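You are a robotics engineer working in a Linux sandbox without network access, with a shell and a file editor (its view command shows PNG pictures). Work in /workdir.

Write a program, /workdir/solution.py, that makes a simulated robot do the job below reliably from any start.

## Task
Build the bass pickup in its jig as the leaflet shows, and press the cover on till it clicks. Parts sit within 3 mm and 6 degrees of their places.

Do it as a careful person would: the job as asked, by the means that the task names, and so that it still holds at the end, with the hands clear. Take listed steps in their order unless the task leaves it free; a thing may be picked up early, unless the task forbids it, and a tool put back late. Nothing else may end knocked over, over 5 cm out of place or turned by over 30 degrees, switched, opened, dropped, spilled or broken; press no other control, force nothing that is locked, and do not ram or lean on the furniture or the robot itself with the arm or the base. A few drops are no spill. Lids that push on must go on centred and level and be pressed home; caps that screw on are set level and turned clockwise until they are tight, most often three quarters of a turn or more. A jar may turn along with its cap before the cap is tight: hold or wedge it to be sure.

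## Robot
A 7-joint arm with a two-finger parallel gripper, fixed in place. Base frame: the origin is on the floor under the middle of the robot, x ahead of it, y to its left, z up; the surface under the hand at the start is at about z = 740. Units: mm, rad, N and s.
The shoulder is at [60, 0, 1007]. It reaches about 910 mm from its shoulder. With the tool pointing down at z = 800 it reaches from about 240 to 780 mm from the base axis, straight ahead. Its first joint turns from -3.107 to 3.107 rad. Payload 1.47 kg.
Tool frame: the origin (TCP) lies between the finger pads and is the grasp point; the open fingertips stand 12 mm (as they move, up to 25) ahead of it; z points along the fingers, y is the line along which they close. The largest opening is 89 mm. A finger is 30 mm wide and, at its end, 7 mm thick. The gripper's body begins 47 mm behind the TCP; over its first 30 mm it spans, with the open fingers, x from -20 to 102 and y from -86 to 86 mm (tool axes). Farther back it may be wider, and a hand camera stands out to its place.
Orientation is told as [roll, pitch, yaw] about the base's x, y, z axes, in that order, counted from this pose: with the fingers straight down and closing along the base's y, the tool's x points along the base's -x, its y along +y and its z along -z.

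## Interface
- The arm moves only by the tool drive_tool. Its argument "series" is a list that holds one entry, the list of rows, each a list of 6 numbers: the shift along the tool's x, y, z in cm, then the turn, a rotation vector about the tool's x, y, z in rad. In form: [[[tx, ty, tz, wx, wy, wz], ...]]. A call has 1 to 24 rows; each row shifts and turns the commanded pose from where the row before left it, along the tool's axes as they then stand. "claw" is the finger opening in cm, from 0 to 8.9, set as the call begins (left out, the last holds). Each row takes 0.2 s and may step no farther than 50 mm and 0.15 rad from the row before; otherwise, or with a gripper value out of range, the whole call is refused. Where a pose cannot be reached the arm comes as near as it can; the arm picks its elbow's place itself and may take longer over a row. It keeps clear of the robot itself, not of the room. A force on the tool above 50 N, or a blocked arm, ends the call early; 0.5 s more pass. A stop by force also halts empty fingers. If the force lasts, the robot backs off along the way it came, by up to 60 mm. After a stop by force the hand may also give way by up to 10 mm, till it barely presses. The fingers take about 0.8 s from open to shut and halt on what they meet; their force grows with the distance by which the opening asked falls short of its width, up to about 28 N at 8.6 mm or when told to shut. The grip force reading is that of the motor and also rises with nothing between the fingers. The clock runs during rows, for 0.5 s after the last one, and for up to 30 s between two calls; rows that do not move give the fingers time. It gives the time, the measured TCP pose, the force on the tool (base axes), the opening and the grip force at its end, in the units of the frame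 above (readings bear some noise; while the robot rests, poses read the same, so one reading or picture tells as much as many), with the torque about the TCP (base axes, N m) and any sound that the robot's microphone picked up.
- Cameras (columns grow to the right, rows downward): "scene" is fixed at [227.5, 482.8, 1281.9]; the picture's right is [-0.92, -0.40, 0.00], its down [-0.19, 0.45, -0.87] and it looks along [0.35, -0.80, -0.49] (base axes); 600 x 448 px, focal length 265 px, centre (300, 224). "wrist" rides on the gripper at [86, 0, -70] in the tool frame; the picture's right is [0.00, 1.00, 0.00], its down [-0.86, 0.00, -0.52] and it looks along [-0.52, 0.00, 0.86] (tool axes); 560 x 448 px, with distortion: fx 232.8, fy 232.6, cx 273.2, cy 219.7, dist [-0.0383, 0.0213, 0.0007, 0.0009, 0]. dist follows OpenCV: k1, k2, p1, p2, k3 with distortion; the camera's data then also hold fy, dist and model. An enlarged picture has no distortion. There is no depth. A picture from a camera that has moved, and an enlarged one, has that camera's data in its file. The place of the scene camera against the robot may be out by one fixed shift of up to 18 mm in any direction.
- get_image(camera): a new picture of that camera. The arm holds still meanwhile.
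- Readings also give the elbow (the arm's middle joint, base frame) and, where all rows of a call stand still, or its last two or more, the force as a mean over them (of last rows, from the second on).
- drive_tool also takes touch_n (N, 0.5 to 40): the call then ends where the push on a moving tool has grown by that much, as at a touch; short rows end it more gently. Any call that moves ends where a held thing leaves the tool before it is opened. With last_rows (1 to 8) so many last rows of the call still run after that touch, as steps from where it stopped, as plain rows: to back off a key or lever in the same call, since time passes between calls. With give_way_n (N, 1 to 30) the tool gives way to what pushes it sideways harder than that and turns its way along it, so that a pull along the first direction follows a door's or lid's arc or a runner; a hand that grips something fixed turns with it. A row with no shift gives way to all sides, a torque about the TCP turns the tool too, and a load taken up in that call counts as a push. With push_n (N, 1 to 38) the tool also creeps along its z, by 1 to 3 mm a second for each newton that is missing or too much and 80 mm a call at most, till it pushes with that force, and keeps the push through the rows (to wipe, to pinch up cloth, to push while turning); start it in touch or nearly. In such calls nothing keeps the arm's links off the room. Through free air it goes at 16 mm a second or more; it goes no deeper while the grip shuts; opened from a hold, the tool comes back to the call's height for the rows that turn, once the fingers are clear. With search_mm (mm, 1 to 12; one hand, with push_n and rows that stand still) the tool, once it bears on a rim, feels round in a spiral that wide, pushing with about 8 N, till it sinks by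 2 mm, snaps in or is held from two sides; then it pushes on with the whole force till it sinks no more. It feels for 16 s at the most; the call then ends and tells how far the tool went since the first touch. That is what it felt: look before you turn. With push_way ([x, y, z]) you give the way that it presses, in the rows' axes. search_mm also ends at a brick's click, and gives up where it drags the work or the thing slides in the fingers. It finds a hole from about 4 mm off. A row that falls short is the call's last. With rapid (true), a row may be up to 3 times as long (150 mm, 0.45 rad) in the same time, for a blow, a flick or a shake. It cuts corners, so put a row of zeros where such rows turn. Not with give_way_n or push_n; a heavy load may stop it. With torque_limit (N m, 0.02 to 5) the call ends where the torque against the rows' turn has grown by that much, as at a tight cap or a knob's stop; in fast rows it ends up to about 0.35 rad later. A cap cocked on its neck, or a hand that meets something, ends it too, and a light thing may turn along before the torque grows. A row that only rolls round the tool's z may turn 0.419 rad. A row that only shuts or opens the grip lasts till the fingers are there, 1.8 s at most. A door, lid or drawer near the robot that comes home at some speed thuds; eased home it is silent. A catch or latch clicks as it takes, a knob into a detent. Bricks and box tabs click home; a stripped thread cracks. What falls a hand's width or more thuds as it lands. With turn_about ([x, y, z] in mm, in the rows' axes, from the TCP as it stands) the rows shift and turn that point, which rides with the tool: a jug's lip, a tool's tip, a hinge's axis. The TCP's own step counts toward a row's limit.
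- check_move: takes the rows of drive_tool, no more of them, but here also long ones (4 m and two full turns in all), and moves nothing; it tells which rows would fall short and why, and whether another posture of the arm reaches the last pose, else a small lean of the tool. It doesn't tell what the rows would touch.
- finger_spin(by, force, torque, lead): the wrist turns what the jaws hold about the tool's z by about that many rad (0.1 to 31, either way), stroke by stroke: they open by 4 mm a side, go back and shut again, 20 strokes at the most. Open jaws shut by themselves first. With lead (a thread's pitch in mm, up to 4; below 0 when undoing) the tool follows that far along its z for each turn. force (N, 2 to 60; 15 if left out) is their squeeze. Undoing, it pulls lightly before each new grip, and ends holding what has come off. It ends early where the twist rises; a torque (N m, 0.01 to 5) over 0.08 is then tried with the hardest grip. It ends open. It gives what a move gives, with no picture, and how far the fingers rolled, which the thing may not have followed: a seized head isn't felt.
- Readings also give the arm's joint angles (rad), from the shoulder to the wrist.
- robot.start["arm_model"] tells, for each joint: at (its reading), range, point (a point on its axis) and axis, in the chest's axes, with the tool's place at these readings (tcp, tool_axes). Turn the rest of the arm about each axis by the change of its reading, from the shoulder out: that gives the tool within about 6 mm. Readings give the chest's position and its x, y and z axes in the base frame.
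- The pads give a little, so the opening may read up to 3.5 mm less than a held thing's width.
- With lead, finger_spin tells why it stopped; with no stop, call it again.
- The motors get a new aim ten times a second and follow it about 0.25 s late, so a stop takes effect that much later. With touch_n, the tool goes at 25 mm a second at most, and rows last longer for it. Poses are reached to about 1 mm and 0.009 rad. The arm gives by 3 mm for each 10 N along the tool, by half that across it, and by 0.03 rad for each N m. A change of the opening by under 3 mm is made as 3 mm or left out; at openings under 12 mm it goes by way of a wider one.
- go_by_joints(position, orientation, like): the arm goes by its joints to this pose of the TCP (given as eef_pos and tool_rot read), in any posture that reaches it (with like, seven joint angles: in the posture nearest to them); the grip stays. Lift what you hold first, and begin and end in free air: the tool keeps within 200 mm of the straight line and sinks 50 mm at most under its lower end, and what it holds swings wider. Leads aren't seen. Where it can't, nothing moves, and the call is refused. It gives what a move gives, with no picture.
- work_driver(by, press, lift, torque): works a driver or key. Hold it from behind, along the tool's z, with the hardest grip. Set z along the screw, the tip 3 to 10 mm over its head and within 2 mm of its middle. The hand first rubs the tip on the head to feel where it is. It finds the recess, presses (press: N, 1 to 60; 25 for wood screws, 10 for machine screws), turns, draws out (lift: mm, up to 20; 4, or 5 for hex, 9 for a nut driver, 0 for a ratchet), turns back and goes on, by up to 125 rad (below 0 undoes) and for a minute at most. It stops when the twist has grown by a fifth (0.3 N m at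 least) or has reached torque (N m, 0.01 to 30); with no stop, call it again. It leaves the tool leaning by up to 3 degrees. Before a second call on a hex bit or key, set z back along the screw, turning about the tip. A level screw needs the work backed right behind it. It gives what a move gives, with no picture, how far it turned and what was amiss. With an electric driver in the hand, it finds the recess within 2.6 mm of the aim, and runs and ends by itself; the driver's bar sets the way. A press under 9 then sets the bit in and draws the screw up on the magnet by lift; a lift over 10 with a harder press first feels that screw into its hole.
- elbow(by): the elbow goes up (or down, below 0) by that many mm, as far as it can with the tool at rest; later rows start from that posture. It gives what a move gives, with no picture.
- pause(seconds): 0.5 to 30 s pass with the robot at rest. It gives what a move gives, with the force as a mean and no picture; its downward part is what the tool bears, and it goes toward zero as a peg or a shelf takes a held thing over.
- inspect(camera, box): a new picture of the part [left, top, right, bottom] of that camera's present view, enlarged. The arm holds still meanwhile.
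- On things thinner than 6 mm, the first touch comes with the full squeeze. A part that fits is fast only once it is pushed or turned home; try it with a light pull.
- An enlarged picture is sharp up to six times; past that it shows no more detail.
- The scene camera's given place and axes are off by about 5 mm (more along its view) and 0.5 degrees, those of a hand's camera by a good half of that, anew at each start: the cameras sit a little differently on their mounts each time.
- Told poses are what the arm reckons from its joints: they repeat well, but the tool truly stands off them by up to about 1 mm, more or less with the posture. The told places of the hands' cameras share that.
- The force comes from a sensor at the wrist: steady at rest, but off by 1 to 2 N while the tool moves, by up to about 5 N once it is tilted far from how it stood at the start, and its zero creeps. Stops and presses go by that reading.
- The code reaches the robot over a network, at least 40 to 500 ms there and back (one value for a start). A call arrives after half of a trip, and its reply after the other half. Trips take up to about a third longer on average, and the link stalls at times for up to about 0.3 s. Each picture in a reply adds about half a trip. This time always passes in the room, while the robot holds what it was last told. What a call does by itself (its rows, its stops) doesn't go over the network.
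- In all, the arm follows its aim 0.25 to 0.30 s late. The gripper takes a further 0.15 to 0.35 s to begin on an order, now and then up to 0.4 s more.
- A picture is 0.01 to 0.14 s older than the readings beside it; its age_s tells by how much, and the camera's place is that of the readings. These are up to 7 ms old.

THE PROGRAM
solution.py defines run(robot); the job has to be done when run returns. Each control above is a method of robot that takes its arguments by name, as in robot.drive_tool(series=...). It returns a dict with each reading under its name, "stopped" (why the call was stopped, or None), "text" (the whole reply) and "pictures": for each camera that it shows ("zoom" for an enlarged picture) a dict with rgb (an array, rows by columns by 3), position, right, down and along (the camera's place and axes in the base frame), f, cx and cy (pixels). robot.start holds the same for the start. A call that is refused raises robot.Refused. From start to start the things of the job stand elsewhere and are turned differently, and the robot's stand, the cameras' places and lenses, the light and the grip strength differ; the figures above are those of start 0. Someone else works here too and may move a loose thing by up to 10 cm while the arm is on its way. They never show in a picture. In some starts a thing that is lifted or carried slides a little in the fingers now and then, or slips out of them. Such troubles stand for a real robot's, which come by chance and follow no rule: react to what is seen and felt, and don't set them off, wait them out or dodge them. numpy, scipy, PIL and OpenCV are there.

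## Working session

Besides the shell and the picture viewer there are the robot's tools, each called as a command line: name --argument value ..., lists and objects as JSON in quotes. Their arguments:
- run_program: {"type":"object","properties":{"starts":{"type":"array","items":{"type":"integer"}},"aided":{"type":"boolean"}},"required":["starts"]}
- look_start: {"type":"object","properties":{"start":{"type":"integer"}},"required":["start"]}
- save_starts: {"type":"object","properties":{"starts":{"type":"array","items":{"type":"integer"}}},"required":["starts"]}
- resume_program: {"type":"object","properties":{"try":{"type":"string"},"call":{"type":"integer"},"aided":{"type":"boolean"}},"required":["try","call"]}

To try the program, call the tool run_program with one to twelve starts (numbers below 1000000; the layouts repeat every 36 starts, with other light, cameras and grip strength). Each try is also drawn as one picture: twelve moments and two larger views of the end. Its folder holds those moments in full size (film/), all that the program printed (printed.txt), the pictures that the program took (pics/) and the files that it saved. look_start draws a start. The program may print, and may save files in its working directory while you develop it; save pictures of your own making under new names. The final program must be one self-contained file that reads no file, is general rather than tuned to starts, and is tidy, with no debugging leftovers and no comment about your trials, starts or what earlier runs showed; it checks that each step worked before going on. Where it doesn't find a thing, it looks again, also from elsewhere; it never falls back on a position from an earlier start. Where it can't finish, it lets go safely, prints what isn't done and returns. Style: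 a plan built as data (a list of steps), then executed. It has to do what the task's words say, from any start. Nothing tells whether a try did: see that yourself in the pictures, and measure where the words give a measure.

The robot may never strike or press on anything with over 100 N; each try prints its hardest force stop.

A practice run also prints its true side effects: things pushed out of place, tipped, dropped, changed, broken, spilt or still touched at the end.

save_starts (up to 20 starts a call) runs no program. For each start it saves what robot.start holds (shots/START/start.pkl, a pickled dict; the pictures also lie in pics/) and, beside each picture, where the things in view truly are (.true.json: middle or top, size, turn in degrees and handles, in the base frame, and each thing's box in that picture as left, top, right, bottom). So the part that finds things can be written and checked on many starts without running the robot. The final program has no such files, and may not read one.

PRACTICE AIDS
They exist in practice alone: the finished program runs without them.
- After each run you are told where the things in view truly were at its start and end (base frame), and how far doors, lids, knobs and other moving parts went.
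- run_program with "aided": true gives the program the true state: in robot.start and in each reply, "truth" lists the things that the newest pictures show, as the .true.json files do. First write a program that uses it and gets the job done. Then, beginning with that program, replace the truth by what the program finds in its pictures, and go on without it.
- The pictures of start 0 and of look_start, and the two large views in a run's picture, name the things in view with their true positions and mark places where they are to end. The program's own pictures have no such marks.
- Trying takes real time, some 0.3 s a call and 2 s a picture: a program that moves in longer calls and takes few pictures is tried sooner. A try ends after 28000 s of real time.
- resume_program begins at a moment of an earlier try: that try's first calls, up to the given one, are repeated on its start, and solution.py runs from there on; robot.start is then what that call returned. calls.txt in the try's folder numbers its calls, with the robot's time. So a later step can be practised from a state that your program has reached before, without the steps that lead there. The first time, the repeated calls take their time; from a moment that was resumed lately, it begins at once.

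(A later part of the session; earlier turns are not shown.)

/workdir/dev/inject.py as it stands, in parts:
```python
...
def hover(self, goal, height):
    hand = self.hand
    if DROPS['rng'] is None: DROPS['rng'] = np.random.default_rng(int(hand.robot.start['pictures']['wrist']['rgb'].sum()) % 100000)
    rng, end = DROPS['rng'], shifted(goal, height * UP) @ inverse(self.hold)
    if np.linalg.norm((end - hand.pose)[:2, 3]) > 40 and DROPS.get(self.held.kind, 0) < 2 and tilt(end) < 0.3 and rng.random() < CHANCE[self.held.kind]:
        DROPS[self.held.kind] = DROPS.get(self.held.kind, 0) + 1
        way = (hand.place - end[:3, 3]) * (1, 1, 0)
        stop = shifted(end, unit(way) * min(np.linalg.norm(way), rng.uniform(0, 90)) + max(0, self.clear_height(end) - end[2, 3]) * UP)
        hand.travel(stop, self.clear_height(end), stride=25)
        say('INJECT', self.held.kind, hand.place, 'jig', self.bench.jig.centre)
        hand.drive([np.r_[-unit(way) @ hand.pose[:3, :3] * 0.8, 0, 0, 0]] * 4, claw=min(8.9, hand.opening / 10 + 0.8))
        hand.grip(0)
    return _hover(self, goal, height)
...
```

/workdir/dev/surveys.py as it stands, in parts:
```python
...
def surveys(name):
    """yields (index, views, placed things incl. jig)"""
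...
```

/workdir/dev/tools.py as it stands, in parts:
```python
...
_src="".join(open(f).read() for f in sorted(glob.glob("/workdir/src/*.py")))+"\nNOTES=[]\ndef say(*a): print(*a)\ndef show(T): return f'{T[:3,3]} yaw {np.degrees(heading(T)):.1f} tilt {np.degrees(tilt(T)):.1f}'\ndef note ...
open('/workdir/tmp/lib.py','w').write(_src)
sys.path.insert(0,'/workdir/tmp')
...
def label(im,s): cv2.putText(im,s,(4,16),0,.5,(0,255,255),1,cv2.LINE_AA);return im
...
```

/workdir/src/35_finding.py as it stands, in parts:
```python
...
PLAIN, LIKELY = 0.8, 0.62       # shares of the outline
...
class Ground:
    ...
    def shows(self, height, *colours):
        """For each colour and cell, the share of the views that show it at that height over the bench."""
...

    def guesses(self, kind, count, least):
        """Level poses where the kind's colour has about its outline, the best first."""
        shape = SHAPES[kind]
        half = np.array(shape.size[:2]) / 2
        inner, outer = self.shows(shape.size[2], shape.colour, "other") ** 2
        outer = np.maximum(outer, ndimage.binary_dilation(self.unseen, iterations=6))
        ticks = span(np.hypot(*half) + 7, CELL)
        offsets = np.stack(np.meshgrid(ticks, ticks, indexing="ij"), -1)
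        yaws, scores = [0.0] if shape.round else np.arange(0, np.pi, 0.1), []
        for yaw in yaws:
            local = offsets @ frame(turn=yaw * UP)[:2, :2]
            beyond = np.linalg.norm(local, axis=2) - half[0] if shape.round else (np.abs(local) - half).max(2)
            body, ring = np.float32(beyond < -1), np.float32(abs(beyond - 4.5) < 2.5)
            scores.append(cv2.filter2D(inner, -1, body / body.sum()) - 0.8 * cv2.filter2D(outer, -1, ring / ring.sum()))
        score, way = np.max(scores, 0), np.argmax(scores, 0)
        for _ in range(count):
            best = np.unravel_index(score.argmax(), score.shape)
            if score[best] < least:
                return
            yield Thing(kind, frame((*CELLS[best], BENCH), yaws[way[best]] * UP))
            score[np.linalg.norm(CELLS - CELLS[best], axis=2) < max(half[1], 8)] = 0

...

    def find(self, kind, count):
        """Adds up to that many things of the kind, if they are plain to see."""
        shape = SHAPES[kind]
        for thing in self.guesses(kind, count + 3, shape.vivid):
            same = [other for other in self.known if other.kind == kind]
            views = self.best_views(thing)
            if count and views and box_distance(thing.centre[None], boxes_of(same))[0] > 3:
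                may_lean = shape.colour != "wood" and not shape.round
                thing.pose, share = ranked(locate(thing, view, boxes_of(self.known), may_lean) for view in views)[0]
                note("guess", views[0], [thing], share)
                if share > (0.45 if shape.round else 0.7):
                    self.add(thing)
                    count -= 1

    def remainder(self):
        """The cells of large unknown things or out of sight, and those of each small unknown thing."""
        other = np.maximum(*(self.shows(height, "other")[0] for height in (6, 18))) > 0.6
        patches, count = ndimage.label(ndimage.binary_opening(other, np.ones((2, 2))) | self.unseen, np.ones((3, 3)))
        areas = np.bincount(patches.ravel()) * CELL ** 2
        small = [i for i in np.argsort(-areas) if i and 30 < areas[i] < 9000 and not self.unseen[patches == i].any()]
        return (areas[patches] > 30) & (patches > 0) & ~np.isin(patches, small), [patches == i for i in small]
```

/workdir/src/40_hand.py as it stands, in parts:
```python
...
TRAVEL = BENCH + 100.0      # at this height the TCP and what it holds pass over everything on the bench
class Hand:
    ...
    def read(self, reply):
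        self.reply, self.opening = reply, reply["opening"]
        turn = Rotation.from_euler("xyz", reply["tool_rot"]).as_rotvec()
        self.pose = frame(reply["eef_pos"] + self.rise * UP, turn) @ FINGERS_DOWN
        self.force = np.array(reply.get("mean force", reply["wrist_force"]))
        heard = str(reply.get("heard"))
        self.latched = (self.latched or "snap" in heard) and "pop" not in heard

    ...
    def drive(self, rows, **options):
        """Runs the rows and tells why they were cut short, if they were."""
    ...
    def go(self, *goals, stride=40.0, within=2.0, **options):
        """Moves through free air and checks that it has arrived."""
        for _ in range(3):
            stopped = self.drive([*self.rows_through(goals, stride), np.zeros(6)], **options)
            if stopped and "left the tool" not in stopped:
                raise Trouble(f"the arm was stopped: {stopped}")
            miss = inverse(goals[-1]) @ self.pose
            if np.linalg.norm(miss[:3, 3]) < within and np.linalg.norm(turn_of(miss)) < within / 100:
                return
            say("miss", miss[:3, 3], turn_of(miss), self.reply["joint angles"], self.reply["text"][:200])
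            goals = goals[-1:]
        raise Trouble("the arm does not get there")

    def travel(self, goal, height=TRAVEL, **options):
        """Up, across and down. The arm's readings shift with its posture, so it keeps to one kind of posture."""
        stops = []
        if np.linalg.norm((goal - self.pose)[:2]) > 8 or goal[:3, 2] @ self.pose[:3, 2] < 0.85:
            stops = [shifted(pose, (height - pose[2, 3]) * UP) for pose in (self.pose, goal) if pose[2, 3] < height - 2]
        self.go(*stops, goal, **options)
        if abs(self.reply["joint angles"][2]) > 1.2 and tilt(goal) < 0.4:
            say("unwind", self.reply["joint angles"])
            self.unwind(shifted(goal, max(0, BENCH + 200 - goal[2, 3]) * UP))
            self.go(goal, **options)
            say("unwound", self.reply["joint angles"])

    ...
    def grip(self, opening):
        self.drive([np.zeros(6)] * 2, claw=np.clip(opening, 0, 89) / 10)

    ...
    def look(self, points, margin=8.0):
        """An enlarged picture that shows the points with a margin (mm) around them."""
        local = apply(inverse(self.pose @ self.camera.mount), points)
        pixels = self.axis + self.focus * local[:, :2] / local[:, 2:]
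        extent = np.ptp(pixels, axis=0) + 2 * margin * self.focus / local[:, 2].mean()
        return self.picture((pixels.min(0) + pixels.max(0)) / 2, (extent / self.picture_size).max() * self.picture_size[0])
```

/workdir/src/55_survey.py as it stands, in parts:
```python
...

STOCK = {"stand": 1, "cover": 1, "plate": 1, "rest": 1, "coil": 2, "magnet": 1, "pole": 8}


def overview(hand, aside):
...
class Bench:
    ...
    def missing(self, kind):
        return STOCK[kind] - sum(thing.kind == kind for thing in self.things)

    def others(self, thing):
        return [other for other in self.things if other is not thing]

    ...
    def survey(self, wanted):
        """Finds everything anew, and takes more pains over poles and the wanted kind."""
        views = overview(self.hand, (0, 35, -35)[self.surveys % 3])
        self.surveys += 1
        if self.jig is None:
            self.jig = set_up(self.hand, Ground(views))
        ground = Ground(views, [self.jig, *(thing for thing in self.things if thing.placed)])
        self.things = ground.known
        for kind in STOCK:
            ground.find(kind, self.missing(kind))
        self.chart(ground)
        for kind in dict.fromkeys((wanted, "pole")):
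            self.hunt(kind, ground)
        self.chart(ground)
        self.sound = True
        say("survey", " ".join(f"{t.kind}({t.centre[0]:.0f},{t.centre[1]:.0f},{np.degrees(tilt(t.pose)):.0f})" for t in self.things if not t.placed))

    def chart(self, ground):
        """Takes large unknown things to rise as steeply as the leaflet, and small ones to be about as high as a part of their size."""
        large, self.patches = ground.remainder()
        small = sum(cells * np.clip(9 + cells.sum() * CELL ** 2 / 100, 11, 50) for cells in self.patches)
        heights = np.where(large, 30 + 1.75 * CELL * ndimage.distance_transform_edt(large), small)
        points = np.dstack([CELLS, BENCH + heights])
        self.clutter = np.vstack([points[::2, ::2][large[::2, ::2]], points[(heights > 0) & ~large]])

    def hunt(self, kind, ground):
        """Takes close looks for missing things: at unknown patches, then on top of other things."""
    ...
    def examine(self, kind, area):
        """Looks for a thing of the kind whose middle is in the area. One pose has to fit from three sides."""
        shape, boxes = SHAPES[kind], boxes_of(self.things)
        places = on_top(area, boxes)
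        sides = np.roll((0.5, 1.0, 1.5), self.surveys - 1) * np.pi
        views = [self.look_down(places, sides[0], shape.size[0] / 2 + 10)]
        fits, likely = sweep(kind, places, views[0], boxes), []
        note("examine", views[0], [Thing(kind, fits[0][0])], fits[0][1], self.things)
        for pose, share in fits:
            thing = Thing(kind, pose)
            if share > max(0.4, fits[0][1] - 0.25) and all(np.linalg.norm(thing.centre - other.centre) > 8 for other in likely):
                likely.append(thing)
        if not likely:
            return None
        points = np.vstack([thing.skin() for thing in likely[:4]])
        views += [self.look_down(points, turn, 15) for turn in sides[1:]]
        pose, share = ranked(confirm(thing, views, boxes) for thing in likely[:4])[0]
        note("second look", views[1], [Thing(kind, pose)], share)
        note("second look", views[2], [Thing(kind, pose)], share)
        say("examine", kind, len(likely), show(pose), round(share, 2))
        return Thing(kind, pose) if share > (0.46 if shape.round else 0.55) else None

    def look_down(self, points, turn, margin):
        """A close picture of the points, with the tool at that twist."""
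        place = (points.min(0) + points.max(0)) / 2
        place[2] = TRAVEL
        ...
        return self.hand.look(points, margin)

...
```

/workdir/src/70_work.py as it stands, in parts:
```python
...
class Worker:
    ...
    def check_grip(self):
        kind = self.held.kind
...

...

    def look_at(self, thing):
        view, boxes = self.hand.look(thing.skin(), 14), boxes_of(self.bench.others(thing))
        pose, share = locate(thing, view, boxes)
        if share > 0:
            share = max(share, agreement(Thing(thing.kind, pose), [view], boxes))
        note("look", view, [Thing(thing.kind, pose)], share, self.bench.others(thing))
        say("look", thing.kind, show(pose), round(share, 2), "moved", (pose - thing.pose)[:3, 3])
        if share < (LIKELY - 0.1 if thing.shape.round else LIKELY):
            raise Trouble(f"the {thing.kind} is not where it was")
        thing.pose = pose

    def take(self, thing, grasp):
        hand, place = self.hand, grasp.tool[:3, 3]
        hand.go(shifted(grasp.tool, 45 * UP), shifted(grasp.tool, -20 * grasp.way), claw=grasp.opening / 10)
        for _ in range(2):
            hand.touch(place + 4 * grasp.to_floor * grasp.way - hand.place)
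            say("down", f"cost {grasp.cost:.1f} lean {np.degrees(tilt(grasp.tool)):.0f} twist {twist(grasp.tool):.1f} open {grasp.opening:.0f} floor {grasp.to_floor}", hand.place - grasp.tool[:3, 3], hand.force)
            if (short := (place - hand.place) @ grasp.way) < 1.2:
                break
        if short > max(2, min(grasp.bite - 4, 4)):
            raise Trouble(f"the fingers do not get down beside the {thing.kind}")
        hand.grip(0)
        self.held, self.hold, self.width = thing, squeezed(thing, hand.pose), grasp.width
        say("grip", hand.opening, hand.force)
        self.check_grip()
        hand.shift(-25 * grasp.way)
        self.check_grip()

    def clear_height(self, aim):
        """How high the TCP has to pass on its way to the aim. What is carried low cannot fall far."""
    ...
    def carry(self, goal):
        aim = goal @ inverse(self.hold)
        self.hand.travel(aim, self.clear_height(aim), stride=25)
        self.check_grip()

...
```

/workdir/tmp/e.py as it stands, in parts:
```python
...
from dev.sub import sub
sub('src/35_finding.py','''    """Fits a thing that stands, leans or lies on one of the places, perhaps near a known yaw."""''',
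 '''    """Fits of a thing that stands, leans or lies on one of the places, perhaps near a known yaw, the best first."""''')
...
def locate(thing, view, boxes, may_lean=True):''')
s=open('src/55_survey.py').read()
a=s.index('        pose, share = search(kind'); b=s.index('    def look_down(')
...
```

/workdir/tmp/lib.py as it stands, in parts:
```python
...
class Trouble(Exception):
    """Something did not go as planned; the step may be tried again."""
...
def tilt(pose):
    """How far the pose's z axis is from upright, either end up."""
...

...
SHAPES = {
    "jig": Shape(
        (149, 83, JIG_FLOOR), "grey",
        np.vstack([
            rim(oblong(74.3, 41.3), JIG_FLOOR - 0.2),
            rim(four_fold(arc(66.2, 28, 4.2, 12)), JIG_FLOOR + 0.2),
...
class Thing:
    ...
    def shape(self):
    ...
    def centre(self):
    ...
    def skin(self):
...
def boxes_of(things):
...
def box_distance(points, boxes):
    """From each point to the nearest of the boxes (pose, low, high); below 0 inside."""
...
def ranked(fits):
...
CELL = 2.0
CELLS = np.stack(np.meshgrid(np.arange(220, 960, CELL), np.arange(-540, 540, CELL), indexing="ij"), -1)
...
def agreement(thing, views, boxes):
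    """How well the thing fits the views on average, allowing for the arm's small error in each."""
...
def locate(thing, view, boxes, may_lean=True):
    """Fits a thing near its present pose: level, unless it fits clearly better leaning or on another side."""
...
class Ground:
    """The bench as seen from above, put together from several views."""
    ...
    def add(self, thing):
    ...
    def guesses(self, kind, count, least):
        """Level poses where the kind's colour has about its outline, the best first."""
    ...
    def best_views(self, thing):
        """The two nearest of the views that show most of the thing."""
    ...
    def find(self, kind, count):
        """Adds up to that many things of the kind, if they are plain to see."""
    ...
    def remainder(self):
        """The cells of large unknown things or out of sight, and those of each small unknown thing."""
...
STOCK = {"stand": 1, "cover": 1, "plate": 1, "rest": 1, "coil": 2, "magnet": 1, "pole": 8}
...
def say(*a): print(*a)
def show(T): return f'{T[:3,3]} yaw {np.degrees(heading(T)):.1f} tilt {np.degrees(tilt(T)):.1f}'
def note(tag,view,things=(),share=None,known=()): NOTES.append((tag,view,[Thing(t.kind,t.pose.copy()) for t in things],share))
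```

View /workdir/tmp/a.png

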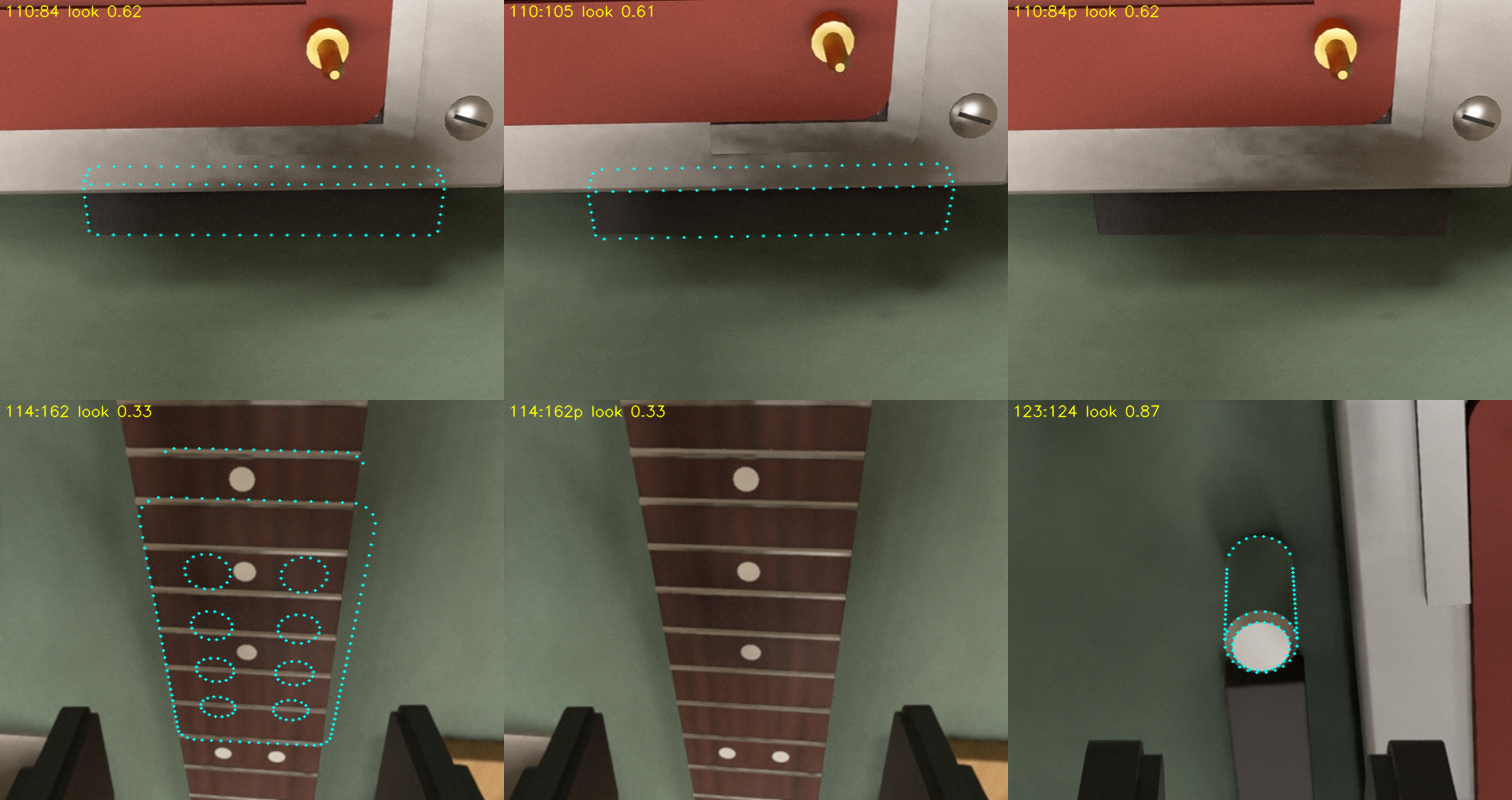

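```bash
cd /workdir && grep -c "" /dev/null; for r in 018 024; do for f in runs/${r}_*/log.txt; do awk '/\] grip /{h=1} /\] (placed|park|TROUBLE)/{h=0} /\] unwind/{if(h)print FILENAME,$0}' $f; done; done | cut -c1-120; cat > tmp/t3.py <<'E'
import sys,time; sys.path.insert(0,'/workdir')
from dev.tools import *
from dev.view import load
from dev.surveys import surveys
for name in sys.argv[1:]:
    for n,(i,views,kn) in enumerate(surveys(name)):
        if n>1: break
        g=Ground(views,kn); out=[]
        for kind in ('stand','cover','plate','rest','coil','magnet'):
            count=STOCK[kind]-sum(t.kind==kind for t in kn)
            if kind in('stand','rest'): g.find(kind,1); continue
            border=g.remainder()[0]; lab,_=ndimage.label(border,np.ones((3,3))); 
            for t in g.guesses(kind,count+3,SHAPES[kind].vivid):
                vs=g.best_views(t)
                if not vs or box_distance(t.centre[None],boxes_of(o for o in g.known if o.kind==kind))[0]<=3: continue
                t.pose,s=ranked(locate(t,v,boxes_of(g.known)) for v in vs)[0]
                if s>0.55:
                    a=agreement(t,vs,boxes_of(g.known)); c=tuple(np.clip(np.rint((t.centre[:2]-CELLS[0,0])/CELL),0,np.array(CELLS.shape[:2])-1).astype(int))
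                    conn=bool(lab[c] and g.unseen[lab==lab[c]].any())
                    print(name,i,kind,t.centre[:2].round(),f'tilt {np.degrees(tilt(t.pose)):.0f} best {s:.2f} agree {a:.2f} n{len(vs)}','BORDER' if conn else 'free','extra' if count<=0 else '',flush=True)
                    if count>0 and s>0.7 and not conn: g.add(t); count-=1
E
(timeout 560 python3 tmp/t3.py 025_start114 025_start110 025_start116 024_start81 024_start85 024_start107 > tmp/e1.txt & timeout 560 python3 tmp/t3.py 025_start119 025_start125 024_start99 024_start105 024_start96 020_start52 > tmp/e2.txt; wait); cat tmp/e1.txt tmp/e2.txt | grep -E "BORDER|extra" | awk '{for(i=1;i<=NF;i++) if($i=="best" && $(i+1)>0.62) print}' | head -40; echo; cat tmp/e1.txt tmp/e2.txt | grep -v -E "BORDER|extra" | awk '{for(i=1;i<=NF;i++) if($i=="agree" && $(i+1)<0.82) print}' | head -20; cat tmp/e1.txt tmp/e2.txt | wc -l
```

```text
0
024_start105 0 cover [900.  46.] tilt 72 best 0.80 agree 0.56 n2 BORDER extra

025_start119 23 magnet [480.  11.] tilt 0 best 0.94 agree 0.76 n2 free 
024_start105 0 magnet [ 778. -119.] tilt 0 best 0.95 agree 0.78 n2 free 
52Traceback (most recent call last):
  File "/workdir/tmp/t3.py", line 6, in <module>
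    for n,(i,views,kn) in enumerate(surveys(name)):
                          ~~~~~~~~~^^^^^^^^^^^^^^^
  File "/workdir/dev/surveys.py", line 6, in surveys
    L=load(name); more=pickle.load(open(f'/workdir/runs/{name}/more.pkl','rb'))
  File "/workdir/dev/view.py", line 6, in load
    v=View(dict(rgb=cv2.imdecode(e['png'],1),f=e['f'],cx=e['axis'][0],cy=e['axis'][1]),e['tool'],89,Camera(e['mount'],e['tint']));v.fingers=e['fingers'];e['view']=v
      ^^^^
NameError: name 'View' is not defined
```

```bash
cd /workdir && sed -i "s#open('/workdir/tmp/lib.py','w').write(_src)#import os\nif not os.path.exists('/workdir/tmp/lib.py') or open('/workdir/tmp/lib.py').read()!=_src: open('/workdir/tmp/lib.py','w').write(_src)#" dev/tools.py; wc -l tmp/e1.txt tmp/e2.txt; cp tmp/e2.txt tmp/e0.txt; (timeout 560 python3 tmp/t3.py 025_start114 025_start110 025_start116  > tmp/e1.txt & timeout 560 python3 tmp/t3.py 024_start81 024_start85 024_start107 025_start123 025_start126 > tmp/e2.txt; wait); cat tmp/e1.txt tmp/e2.txt | grep -E "BORDER|extra" | awk '{for(i=1;i<=NF;i++) if($i=="best" && $(i+1)>0.6) print}' | head -40; echo; cat tmp/e1.txt tmp/e2.txt | grep -v -E "BORDER|extra" | awk '{for(i=1;i<=NF;i++) if($i=="agree" && $(i+1)<0.82) print}' | head -20; cat tmp/e1.txt tmp/e2.txt | wc -l
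```

```text
   0 tmp/e1.txt
  52 tmp/e2.txt
  52 total

025_start114 0 cover [665.  67.] tilt 0 best 0.82 agree 0.78 n2 free 
025_start114 0 plate [ 368. -178.] tilt 0 best 0.93 agree 0.75 n2 free 
025_start114 0 coil [ 602. -291.] tilt 0 best 0.87 agree 0.80 n2 free 
025_start114 0 magnet [417.  53.] tilt 0 best 0.86 agree 0.55 n2 free 
025_start114 23 cover [666.  68.] tilt 0 best 0.85 agree 0.75 n2 free 
025_start114 23 coil [ 675. -281.] tilt 0 best 0.82 agree 0.81 n2 free 
025_start110 26 magnet [ 399. -273.] tilt 0 best 0.93 agree 0.75 n2 free 
025_start116 0 magnet [405. -78.] tilt 7 best 0.87 agree 0.79 n2 free 
024_start85 0 plate [ 419. -180.] tilt 8 best 0.95 agree 0.80 n2 free 
024_start85 0 magnet [356. -53.] tilt 0 best 0.93 agree 0.70 n2 free 
024_start107 32 coil [ 822. -165.] tilt 0 best 0.93 agree 0.75 n2 free 
025_start123 23 magnet [693. 114.] tilt 8 best 0.92 agree 0.75 n2 free 
025_start126 0 magnet [446. -76.] tilt 0 best 0.90 agree 0.74 n2 free 
025_start126 23 plate [ 471. -183.] tilt 0 best 0.94 agree 0.60 n2 free 
025_start126 23 magnet [447. -77.] tilt 0 best 0.88 agree 0.66 n2 free 
68
```

```bash
cd /workdir && python3 - <<'E'
import sys; sys.path.insert(0,'/workdir')
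from dev.sub import sub
f='src/35_finding.py'
sub(f,'''    def guesses(self, kind, count, least):
        """Level poses where the kind's colour has about its outline, the best first."""''','''    def guesses(self, kind, count, least, barred=False):
        """Level poses where the kind's colour has about its outline, outside the barred cells, the best first."""''')
sub(f,"score, way = np.max(scores, 0), np.argmax(scores, 0)","score, way = np.where(barred, 0, np.max(scores, 0)), np.argmax(scores, 0)")
sub(f,'''    def find(self, kind, count):
        """Adds up to that many things of the kind, if they are plain to see."""
        shape = SHAPES[kind]
        for thing in self.guesses(kind, count + 3, shape.vivid):
''','''    def find(self, kind, count, anywhere=False):
        """Adds up to that many things of the kind, if they are plain to see. What reaches out of sight,
        like the leaflet with its drawings, is passed over unless they may be anywhere."""
        shape = SHAPES[kind]
        for thing in self.guesses(kind, count + 3, shape.vivid, not anywhere and self.unknown()[1]) if count else ():
''')
s=open(f).read(); a=s.index("    def remainder(self):")
s=s[:a]+'''    def unknown(self):
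        """Numbers for the patches that are neither bench nor known, and the cells of those that reach out of sight."""
        other = np.maximum(*(self.shows(height, "other")[0] for height in (6, 18))) > 0.6
        patches, _ = ndimage.label(ndimage.binary_opening(other, np.ones((2, 2))) | self.unseen, np.ones((3, 3)))
        return patches, np.isin(patches, patches[self.unseen])

    def remainder(self):
        """The cells of large unknown things or out of sight, and those of each small unknown thing."""
        patches, endless = self.unknown()
        areas = np.bincount(patches.ravel()) * CELL ** 2
        large = endless | (patches > 0) & (areas[patches] > 9000)
        return large, [patches == i for i in np.argsort(-areas) if i and areas[i] > 30 and not large[patches == i].any()]
'''
open(f,'w').write(s)
f='src/55_survey.py'
sub(f,"""            ground.find(kind, self.missing(kind))
""","""            ground.find(kind, self.missing(kind), anywhere=SHAPES[kind].colour == "wood")
""")
sub(f,"""            self.hunt(kind, ground)
        self.chart(ground)
""","""            self.hunt(kind, ground)
            ground.find(kind, self.missing(kind), anywhere=True)
        self.chart(ground)
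""")
sub(f,"sides = np.roll((0.5, 1.0, 1.5), self.surveys - 1) * np.pi","sides = np.roll(SIDES, self.surveys - 1)")
sub(f,'''"pole": 8}
''','''"pole": 8}
SIDES = np.pi * np.array([0.5, 1.0, 1.5])       # twists of the tool for looking at a thing from three sides
''')
f='src/40_hand.py'
sub(f,'''            if stopped and "left the tool" not in stopped:
                raise''','''            if stopped and ("left the tool" not in stopped or self.has_shut()):
                raise''')
sub(f,'''    def travel(self, goal, height=TRAVEL, **options):
        """Up, across and down. The arm's readings shift with its posture, so it keeps to one kind of posture."""
        stops = []
''','''    def has_shut(self):
        """Gives the fingers time, and tells whether they have shut on nothing."""
        self.drive([np.zeros(6)] * 3)
        return self.opening < 2

    def cross(self, goal, height, **options):
        """Up to that height, across and down."""
        stops = []
''')
sub(f,'''        self.go(*stops, goal, **options)
''','''        self.go(*stops, goal, **options)

    def travel(self, goal, **options):
        """Crosses over with empty fingers. The arm's readings shift with its posture, so it keeps to one kind of posture."""
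        self.cross(goal, TRAVEL, **options)
''')
f='src/70_work.py'
sub(f,"self.hand.travel(aim, self.clear_height(aim), stride=25)","self.hand.cross(aim, self.clear_height(aim), stride=25)")
s=open(f).read(); a=s.index("    def look_at(self"); b=s.index("    def take(self")
s=s[:a]+'''    def look_at(self, thing):
        """Corrects the thing's pose by a close look: from where the hand is, and from other sides if that is unclear."""
        boxes = boxes_of(self.bench.others(thing))
        for side in (None, *SIDES):
            view = self.hand.look(thing.skin(), 14) if side is None else self.bench.look_down(thing.skin(), side, 14)
            pose, share = locate(thing, view, boxes)
            share = share and max(share, agreement(Thing(thing.kind, pose), [view], boxes))
            note("look", view, [Thing(thing.kind, pose)], share, self.bench.others(thing))
            say("look", thing.kind, show(pose), round(share, 2), "moved", (pose - thing.pose)[:3, 3])
            if share > LIKELY - 0.1 * thing.shape.round:
                thing.pose = pose
                return
            if share < 0.35:
                break
        raise Trouble(f"the {thing.kind} is not where it was")

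'''+s[b:]
open(f,'w').write(s)
sub('dev/inject.py',"hand.travel(stop, self.clear_height(end), stride=25)","hand.cross(stop, self.clear_height(end), stride=25)")
sub('dev/inject.py',"        hand.grip(0)\n","        hand.grip(0); hand.has_shut(); self.check_grip()\n")
E
cat > tmp/t4.py <<'E'
import sys,time; sys.path.insert(0,'/workdir')
from dev.tools import *
from dev.surveys import surveys
for name in sys.argv[1:]:
    for n,(i,views,kn) in enumerate(surveys(name)):
        if n not in (0,5): continue
        g=Ground(views,kn); t=time.time()
        for kind in STOCK: g.find(kind,STOCK[kind]-sum(t.kind==kind for t in kn),SHAPES[kind].colour=='wood')
        l,p=g.remainder()
        print(name,i,' '.join(f'{k}{sum(t.kind==k for t in g.known)}' for k in STOCK),'patches',[int(c.sum()*4) for c in p],f'{time.time()-t:.0f}s')
E
python3 tmp/t4.py 025_start114 024_start107 024_start105 024_start81
```

```text
025_start114 0 stand1 cover1 plate1 rest1 coil2 magnet1 pole8 patches [] 15s
025_start114 139 stand1 cover0 plate1 rest1 coil2 magnet1 pole7 patches [648, 196] 5s
024_start107 0 stand1 cover1 plate1 rest0 coil2 magnet1 pole7 patches [960, 60] 12s
024_start105 0 stand1 cover1 plate1 rest1 coil2 magnet1 pole8 patches [] 12s
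024_start81 0 stand1 cover1 plate1 rest1 coil2 magnet1 pole8 patches [] 14s
```

```bash
cd /workdir && python3 dev/release.py tmp/release.py | cut -c1-100; awk 'length>120 && !/say\(|note\(/ {print FILENAME":"FNR":"$0}' src/*.py | sed 's#src/##'
```

```text
unused {'run', '_', '__post_init__', '__init__'} lines 1545 long [(611, 130), (707, 131), (708, 133)
20_shapes.py:19:    edges: np.ndarray           # rows of: point, tangent, the normals of the two faces that meet, the side it shows from
20_shapes.py:192:        return Thing(self.kind, frame((*pivot[:2], BENCH), turn_between(self.pose[:3, 2], UP)) @ frame(-pivot) @ self.pose)
35_finding.py:15:    """Poses with each of the axes, with the shape's middle over each of the places and its lowest point level with it."""
35_finding.py:45:    """Pictures tell little about distance and slight tilts, so a thing that nearly rests or is nearly level is taken to be so."""
35_finding.py:48:        pose, share = fit(guess.shape, shifted(guess.pose, -gap * (abs(gap) < 6) * ray / ray[2]), views, slack, 0.8, boxes)
35_finding.py:80:        fits += found + [locate(Thing(kind, pose), view, boxes) for pose, share in found[:1 if roll else 4] if share > 0.25]
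35_finding.py:141:            warp = cv2.getPerspectiveTransform(np.float32(cells), np.float32(view.axis + view.focus * local[:, :2] / local[:, 2:]))
35_finding.py:142:            layers = [cv2.warpPerspective(np.float32(layer), warp, CELLS.shape[1::-1], flags=cv2.WARP_INVERSE_MAP | cv2.INTER_LINEAR)
35_finding.py:201:        return large, [patches == i for i in np.argsort(-areas) if i and areas[i] > 30 and not large[patches == i].any()]
40_hand.py:53:            count = int(max(np.linalg.norm((b - a)[:3]) / stride, (abs(b - a)[3] + np.linalg.norm((b - a)[4:])) / 0.14)) + 1
40_hand.py:83:        """Crosses over with empty fingers. The arm's readings shift with its posture, so it keeps to one kind of posture."""
40_hand.py:136:        return View(self.robot.inspect(camera="wrist", box=box)["pictures"]["zoom"], self.pose, self.opening, self.camera)
40_hand.py:143:        return self.picture((pixels.min(0) + pixels.max(0)) / 2, (extent / self.picture_size).max() * self.picture_size[0])
55_survey.py:67:        """Takes large unknown things to rise as steeply as the leaflet, and small ones to be about as high as a part of their size."""
55_survey.py:78:        areas = [around(CELLS[cells].mean(0), np.ptp(CELLS[cells], axis=0).max() / 4 + 10, spacing) for cells in self.patches[:8]
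55_survey.py:83:                areas.append(apply(thing.pose, [(*p, 0) for p in grid(span(length / 2, spacing), span(width / 2, spacing))])[:, :2])
55_survey.py:98:            if share > max(0.4, fits[0][1] - 0.25) and all(np.linalg.norm(thing.centre - other.centre) > 8 for other in likely):
55_survey.py:114:        place[:2] = SHOULDER[:2] + (place - SHOULDER)[:2] * np.clip(np.hypot(*(place - SHOULDER)[:2]), 290, 680) / np.hypot(*(place - SHOULDER)[:2])
60_grasps.py:48:    hold[:3, :3] = max((axes * flip for flip in thing.shape.flips), key=lambda a: np.diag(a) @ (-0.1, 0.1, -1) - 0.1 * a[1, 0])
60_grasps.py:54:    """Whether a part that is held like this can go straight into its seat. The plate is held lengthwise, all else across."""
60_grasps.py:68:    return [(thing.pose @ frame((x, 0, PIN_TOP - height / 2)), np.array([length + PIN_WIDTH, width + PIN_WIDTH, height]))
60_grasps.py:109:        if not in_reach(tool) or not in_reach(shifted(tool, (TRAVEL - tool[2, 3]) * UP)) or lowest(body_boxes(tool)) < BENCH + 3:
60_grasps.py:112:            tips = apply(tool, [(x, y * ((width + spare) / 2 + 7), fingertip(width)) for x, y in grid((-15, 15), (-1, 1))])
60_grasps.py:116:                grasp = Grasp(shifted(tool, max(0, too_deep) * UP), -handle[:3, 2], width + spare, width, bite, too_deep > -0.5)
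60_grasps.py:167:        cost = grasp.cost + 4 * len(in_way) + 0.4 * max(0, 5 - free) + 2 * sum(alike(grasp.tool, tool) for tool in failed)
70_work.py:11:        self.held = self.hold = self.width = None   # the thing in the fingers, its pose in the tool frame, its width there
70_work.py:48:        """Corrects the thing's pose by a close look: from where the hand is, and from other sides if that is unclear."""
70_work.py:83:        hangs = [tool[2, 3] - lowest(body_boxes(tool) + finger_boxes(tool, self.width) + Thing(self.held.kind, tool @ self.hold).boxes())
70_work.py:103:            slid = variations(thing.pose, hand.pose @ frame((0, 0, 20)), x=span(12, 1.2), z=span(7, 1), ry=span(0.36, 0.04))
70_work.py:104:            pose, share = plainer((pose, share), best_fits(thing.shape, slid, view, slack, 1.0, view.fingers, hand.pose)[0])
80_plan.py:37:        """Looks whether the part is at its seat, and feels whether it is as low as it should be, if need be after a push."""
80_plan.py:40:        hand.travel(tool_pose(apply(goal, (0, 0, shape.size[2] + 60)), heading(goal)), claw=4.0 if shape.round else 8.0, within=8)
80_plan.py:66:            worker.hand.feel(apply(cover.pose, (along, 0, cover.shape.size[2])), heading(cover.pose), HANDLING["cover"].opening, force)
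```

```bash
cd /workdir && ls && wc -l src/*.py && awk 'length>120 && !/say\(|note\(/ {print FILENAME":"FNR":"$0}' src/*.py
```

```text
__pycache__
dev
layouts.py
mont.py
old
pics
runs
shots
solution.py
src
start0
tmp
   94 src/10_frames.py
  256 src/20_shapes.py
  216 src/30_vision.py
  201 src/35_finding.py
  143 src/40_hand.py
   53 src/50_calibration.py
  124 src/55_survey.py
  189 src/60_grasps.py
  179 src/70_work.py
  118 src/80_plan.py
 1573 total
src/20_shapes.py:19:    edges: np.ndarray           # rows of: point, tangent, the normals of the two faces that meet, the side it shows from
src/20_shapes.py:192:        return Thing(self.kind, frame((*pivot[:2], BENCH), turn_between(self.pose[:3, 2], UP)) @ frame(-pivot) @ self.pose)
src/35_finding.py:15:    """Poses with each of the axes, with the shape's middle over each of the places and its lowest point level with it."""
src/35_finding.py:45:    """Pictures tell little about distance and slight tilts, so a thing that nearly rests or is nearly level is taken to be so."""
src/35_finding.py:48:        pose, share = fit(guess.shape, shifted(guess.pose, -gap * (abs(gap) < 6) * ray / ray[2]), views, slack, 0.8, boxes)
src/35_finding.py:80:        fits += found + [locate(Thing(kind, pose), view, boxes) for pose, share in found[:1 if roll else 4] if share > 0.25]
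src/35_finding.py:141:            warp = cv2.getPerspectiveTransform(np.float32(cells), np.float32(view.axis + view.focus * local[:, :2] / local[:, 2:]))
src/35_finding.py:142:            layers = [cv2.warpPerspective(np.float32(layer), warp, CELLS.shape[1::-1], flags=cv2.WARP_INVERSE_MAP | cv2.INTER_LINEAR)
src/35_finding.py:201:        return large, [patches == i for i in np.argsort(-areas) if i and areas[i] > 30 and not large[patches == i].any()]
src/40_hand.py:53:            count = int(max(np.linalg.norm((b - a)[:3]) / stride, (abs(b - a)[3] + np.linalg.norm((b - a)[4:])) / 0.14)) + 1
src/40_hand.py:83:        """Crosses over with empty fingers. The arm's readings shift with its posture, so it keeps to one kind of posture."""
src/40_hand.py:136:        return View(self.robot.inspect(camera="wrist", box=box)["pictures"]["zoom"], self.pose, self.opening, self.camera)
src/40_hand.py:143:        return self.picture((pixels.min(0) + pixels.max(0)) / 2, (extent / self.picture_size).max() * self.picture_size[0])
src/55_survey.py:67:        """Takes large unknown things to rise as steeply as the leaflet, and small ones to be about as high as a part of their size."""
src/55_survey.py:78:        areas = [around(CELLS[cells].mean(0), np.ptp(CELLS[cells], axis=0).max() / 4 + 10, spacing) for cells in self.patches[:8]
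src/55_survey.py:83:                areas.append(apply(thing.pose, [(*p, 0) for p in grid(span(length / 2, spacing), span(width / 2, spacing))])[:, :2])
src/55_survey.py:98:            if share > max(0.4, fits[0][1] - 0.25) and all(np.linalg.norm(thing.centre - other.centre) > 8 for other in likely):
src/55_survey.py:114:        place[:2] = SHOULDER[:2] + (place - SHOULDER)[:2] * np.clip(np.hypot(*(place - SHOULDER)[:2]), 290, 680) / np.hypot(*(place - SHOULDER)[:2])
src/60_grasps.py:48:    hold[:3, :3] = max((axes * flip for flip in thing.shape.flips), key=lambda a: np.diag(a) @ (-0.1, 0.1, -1) - 0.1 * a[1, 0])
src/60_grasps.py:54:    """Whether a part that is held like this can go straight into its seat. The plate is held lengthwise, all else across."""
src/60_grasps.py:68:    return [(thing.pose @ frame((x, 0, PIN_TOP - height / 2)), np.array([length + PIN_WIDTH, width + PIN_WIDTH, height]))
src/60_grasps.py:109:        if not in_reach(tool) or not in_reach(shifted(tool, (TRAVEL - tool[2, 3]) * UP)) or lowest(body_boxes(tool)) < BENCH + 3:
src/60_grasps.py:112:            tips = apply(tool, [(x, y * ((width + spare) / 2 + 7), fingertip(width)) for x, y in grid((-15, 15), (-1, 1))])
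src/60_grasps.py:116:                grasp = Grasp(shifted(tool, max(0, too_deep) * UP), -handle[:3, 2], width + spare, width, bite, too_deep > -0.5)
src/60_grasps.py:167:        cost = grasp.cost + 4 * len(in_way) + 0.4 * max(0, 5 - free) + 2 * sum(alike(grasp.tool, tool) for tool in failed)
src/70_work.py:11:        self.held = self.hold = self.width = None   # the thing in the fingers, its pose in the tool frame, its width there
src/70_work.py:48:        """Corrects the thing's pose by a close look: from where the hand is, and from other sides if that is unclear."""
src/70_work.py:83:        hangs = [tool[2, 3] - lowest(body_boxes(tool) + finger_boxes(tool, self.width) + Thing(self.held.kind, tool @ self.hold).boxes())
src/70_work.py:103:            slid = variations(thing.pose, hand.pose @ frame((0, 0, 20)), x=span(12, 1.2), z=span(7, 1), ry=span(0.36, 0.04))
src/70_work.py:104:            pose, share = plainer((pose, share), best_fits(thing.shape, slid, view, slack, 1.0, view.fingers, hand.pose)[0])
src/80_plan.py:37:        """Looks whether the part is at its seat, and feels whether it is as low as it should be, if need be after a push."""
src/80_plan.py:40:        hand.travel(tool_pose(apply(goal, (0, 0, shape.size[2] + 60)), heading(goal)), claw=4.0 if shape.round else 8.0, within=8)
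src/80_plan.py:66:            worker.hand.feel(apply(cover.pose, (along, 0, cover.shape.size[2])), heading(cover.pose), HANDLING["cover"].opening, force)
```

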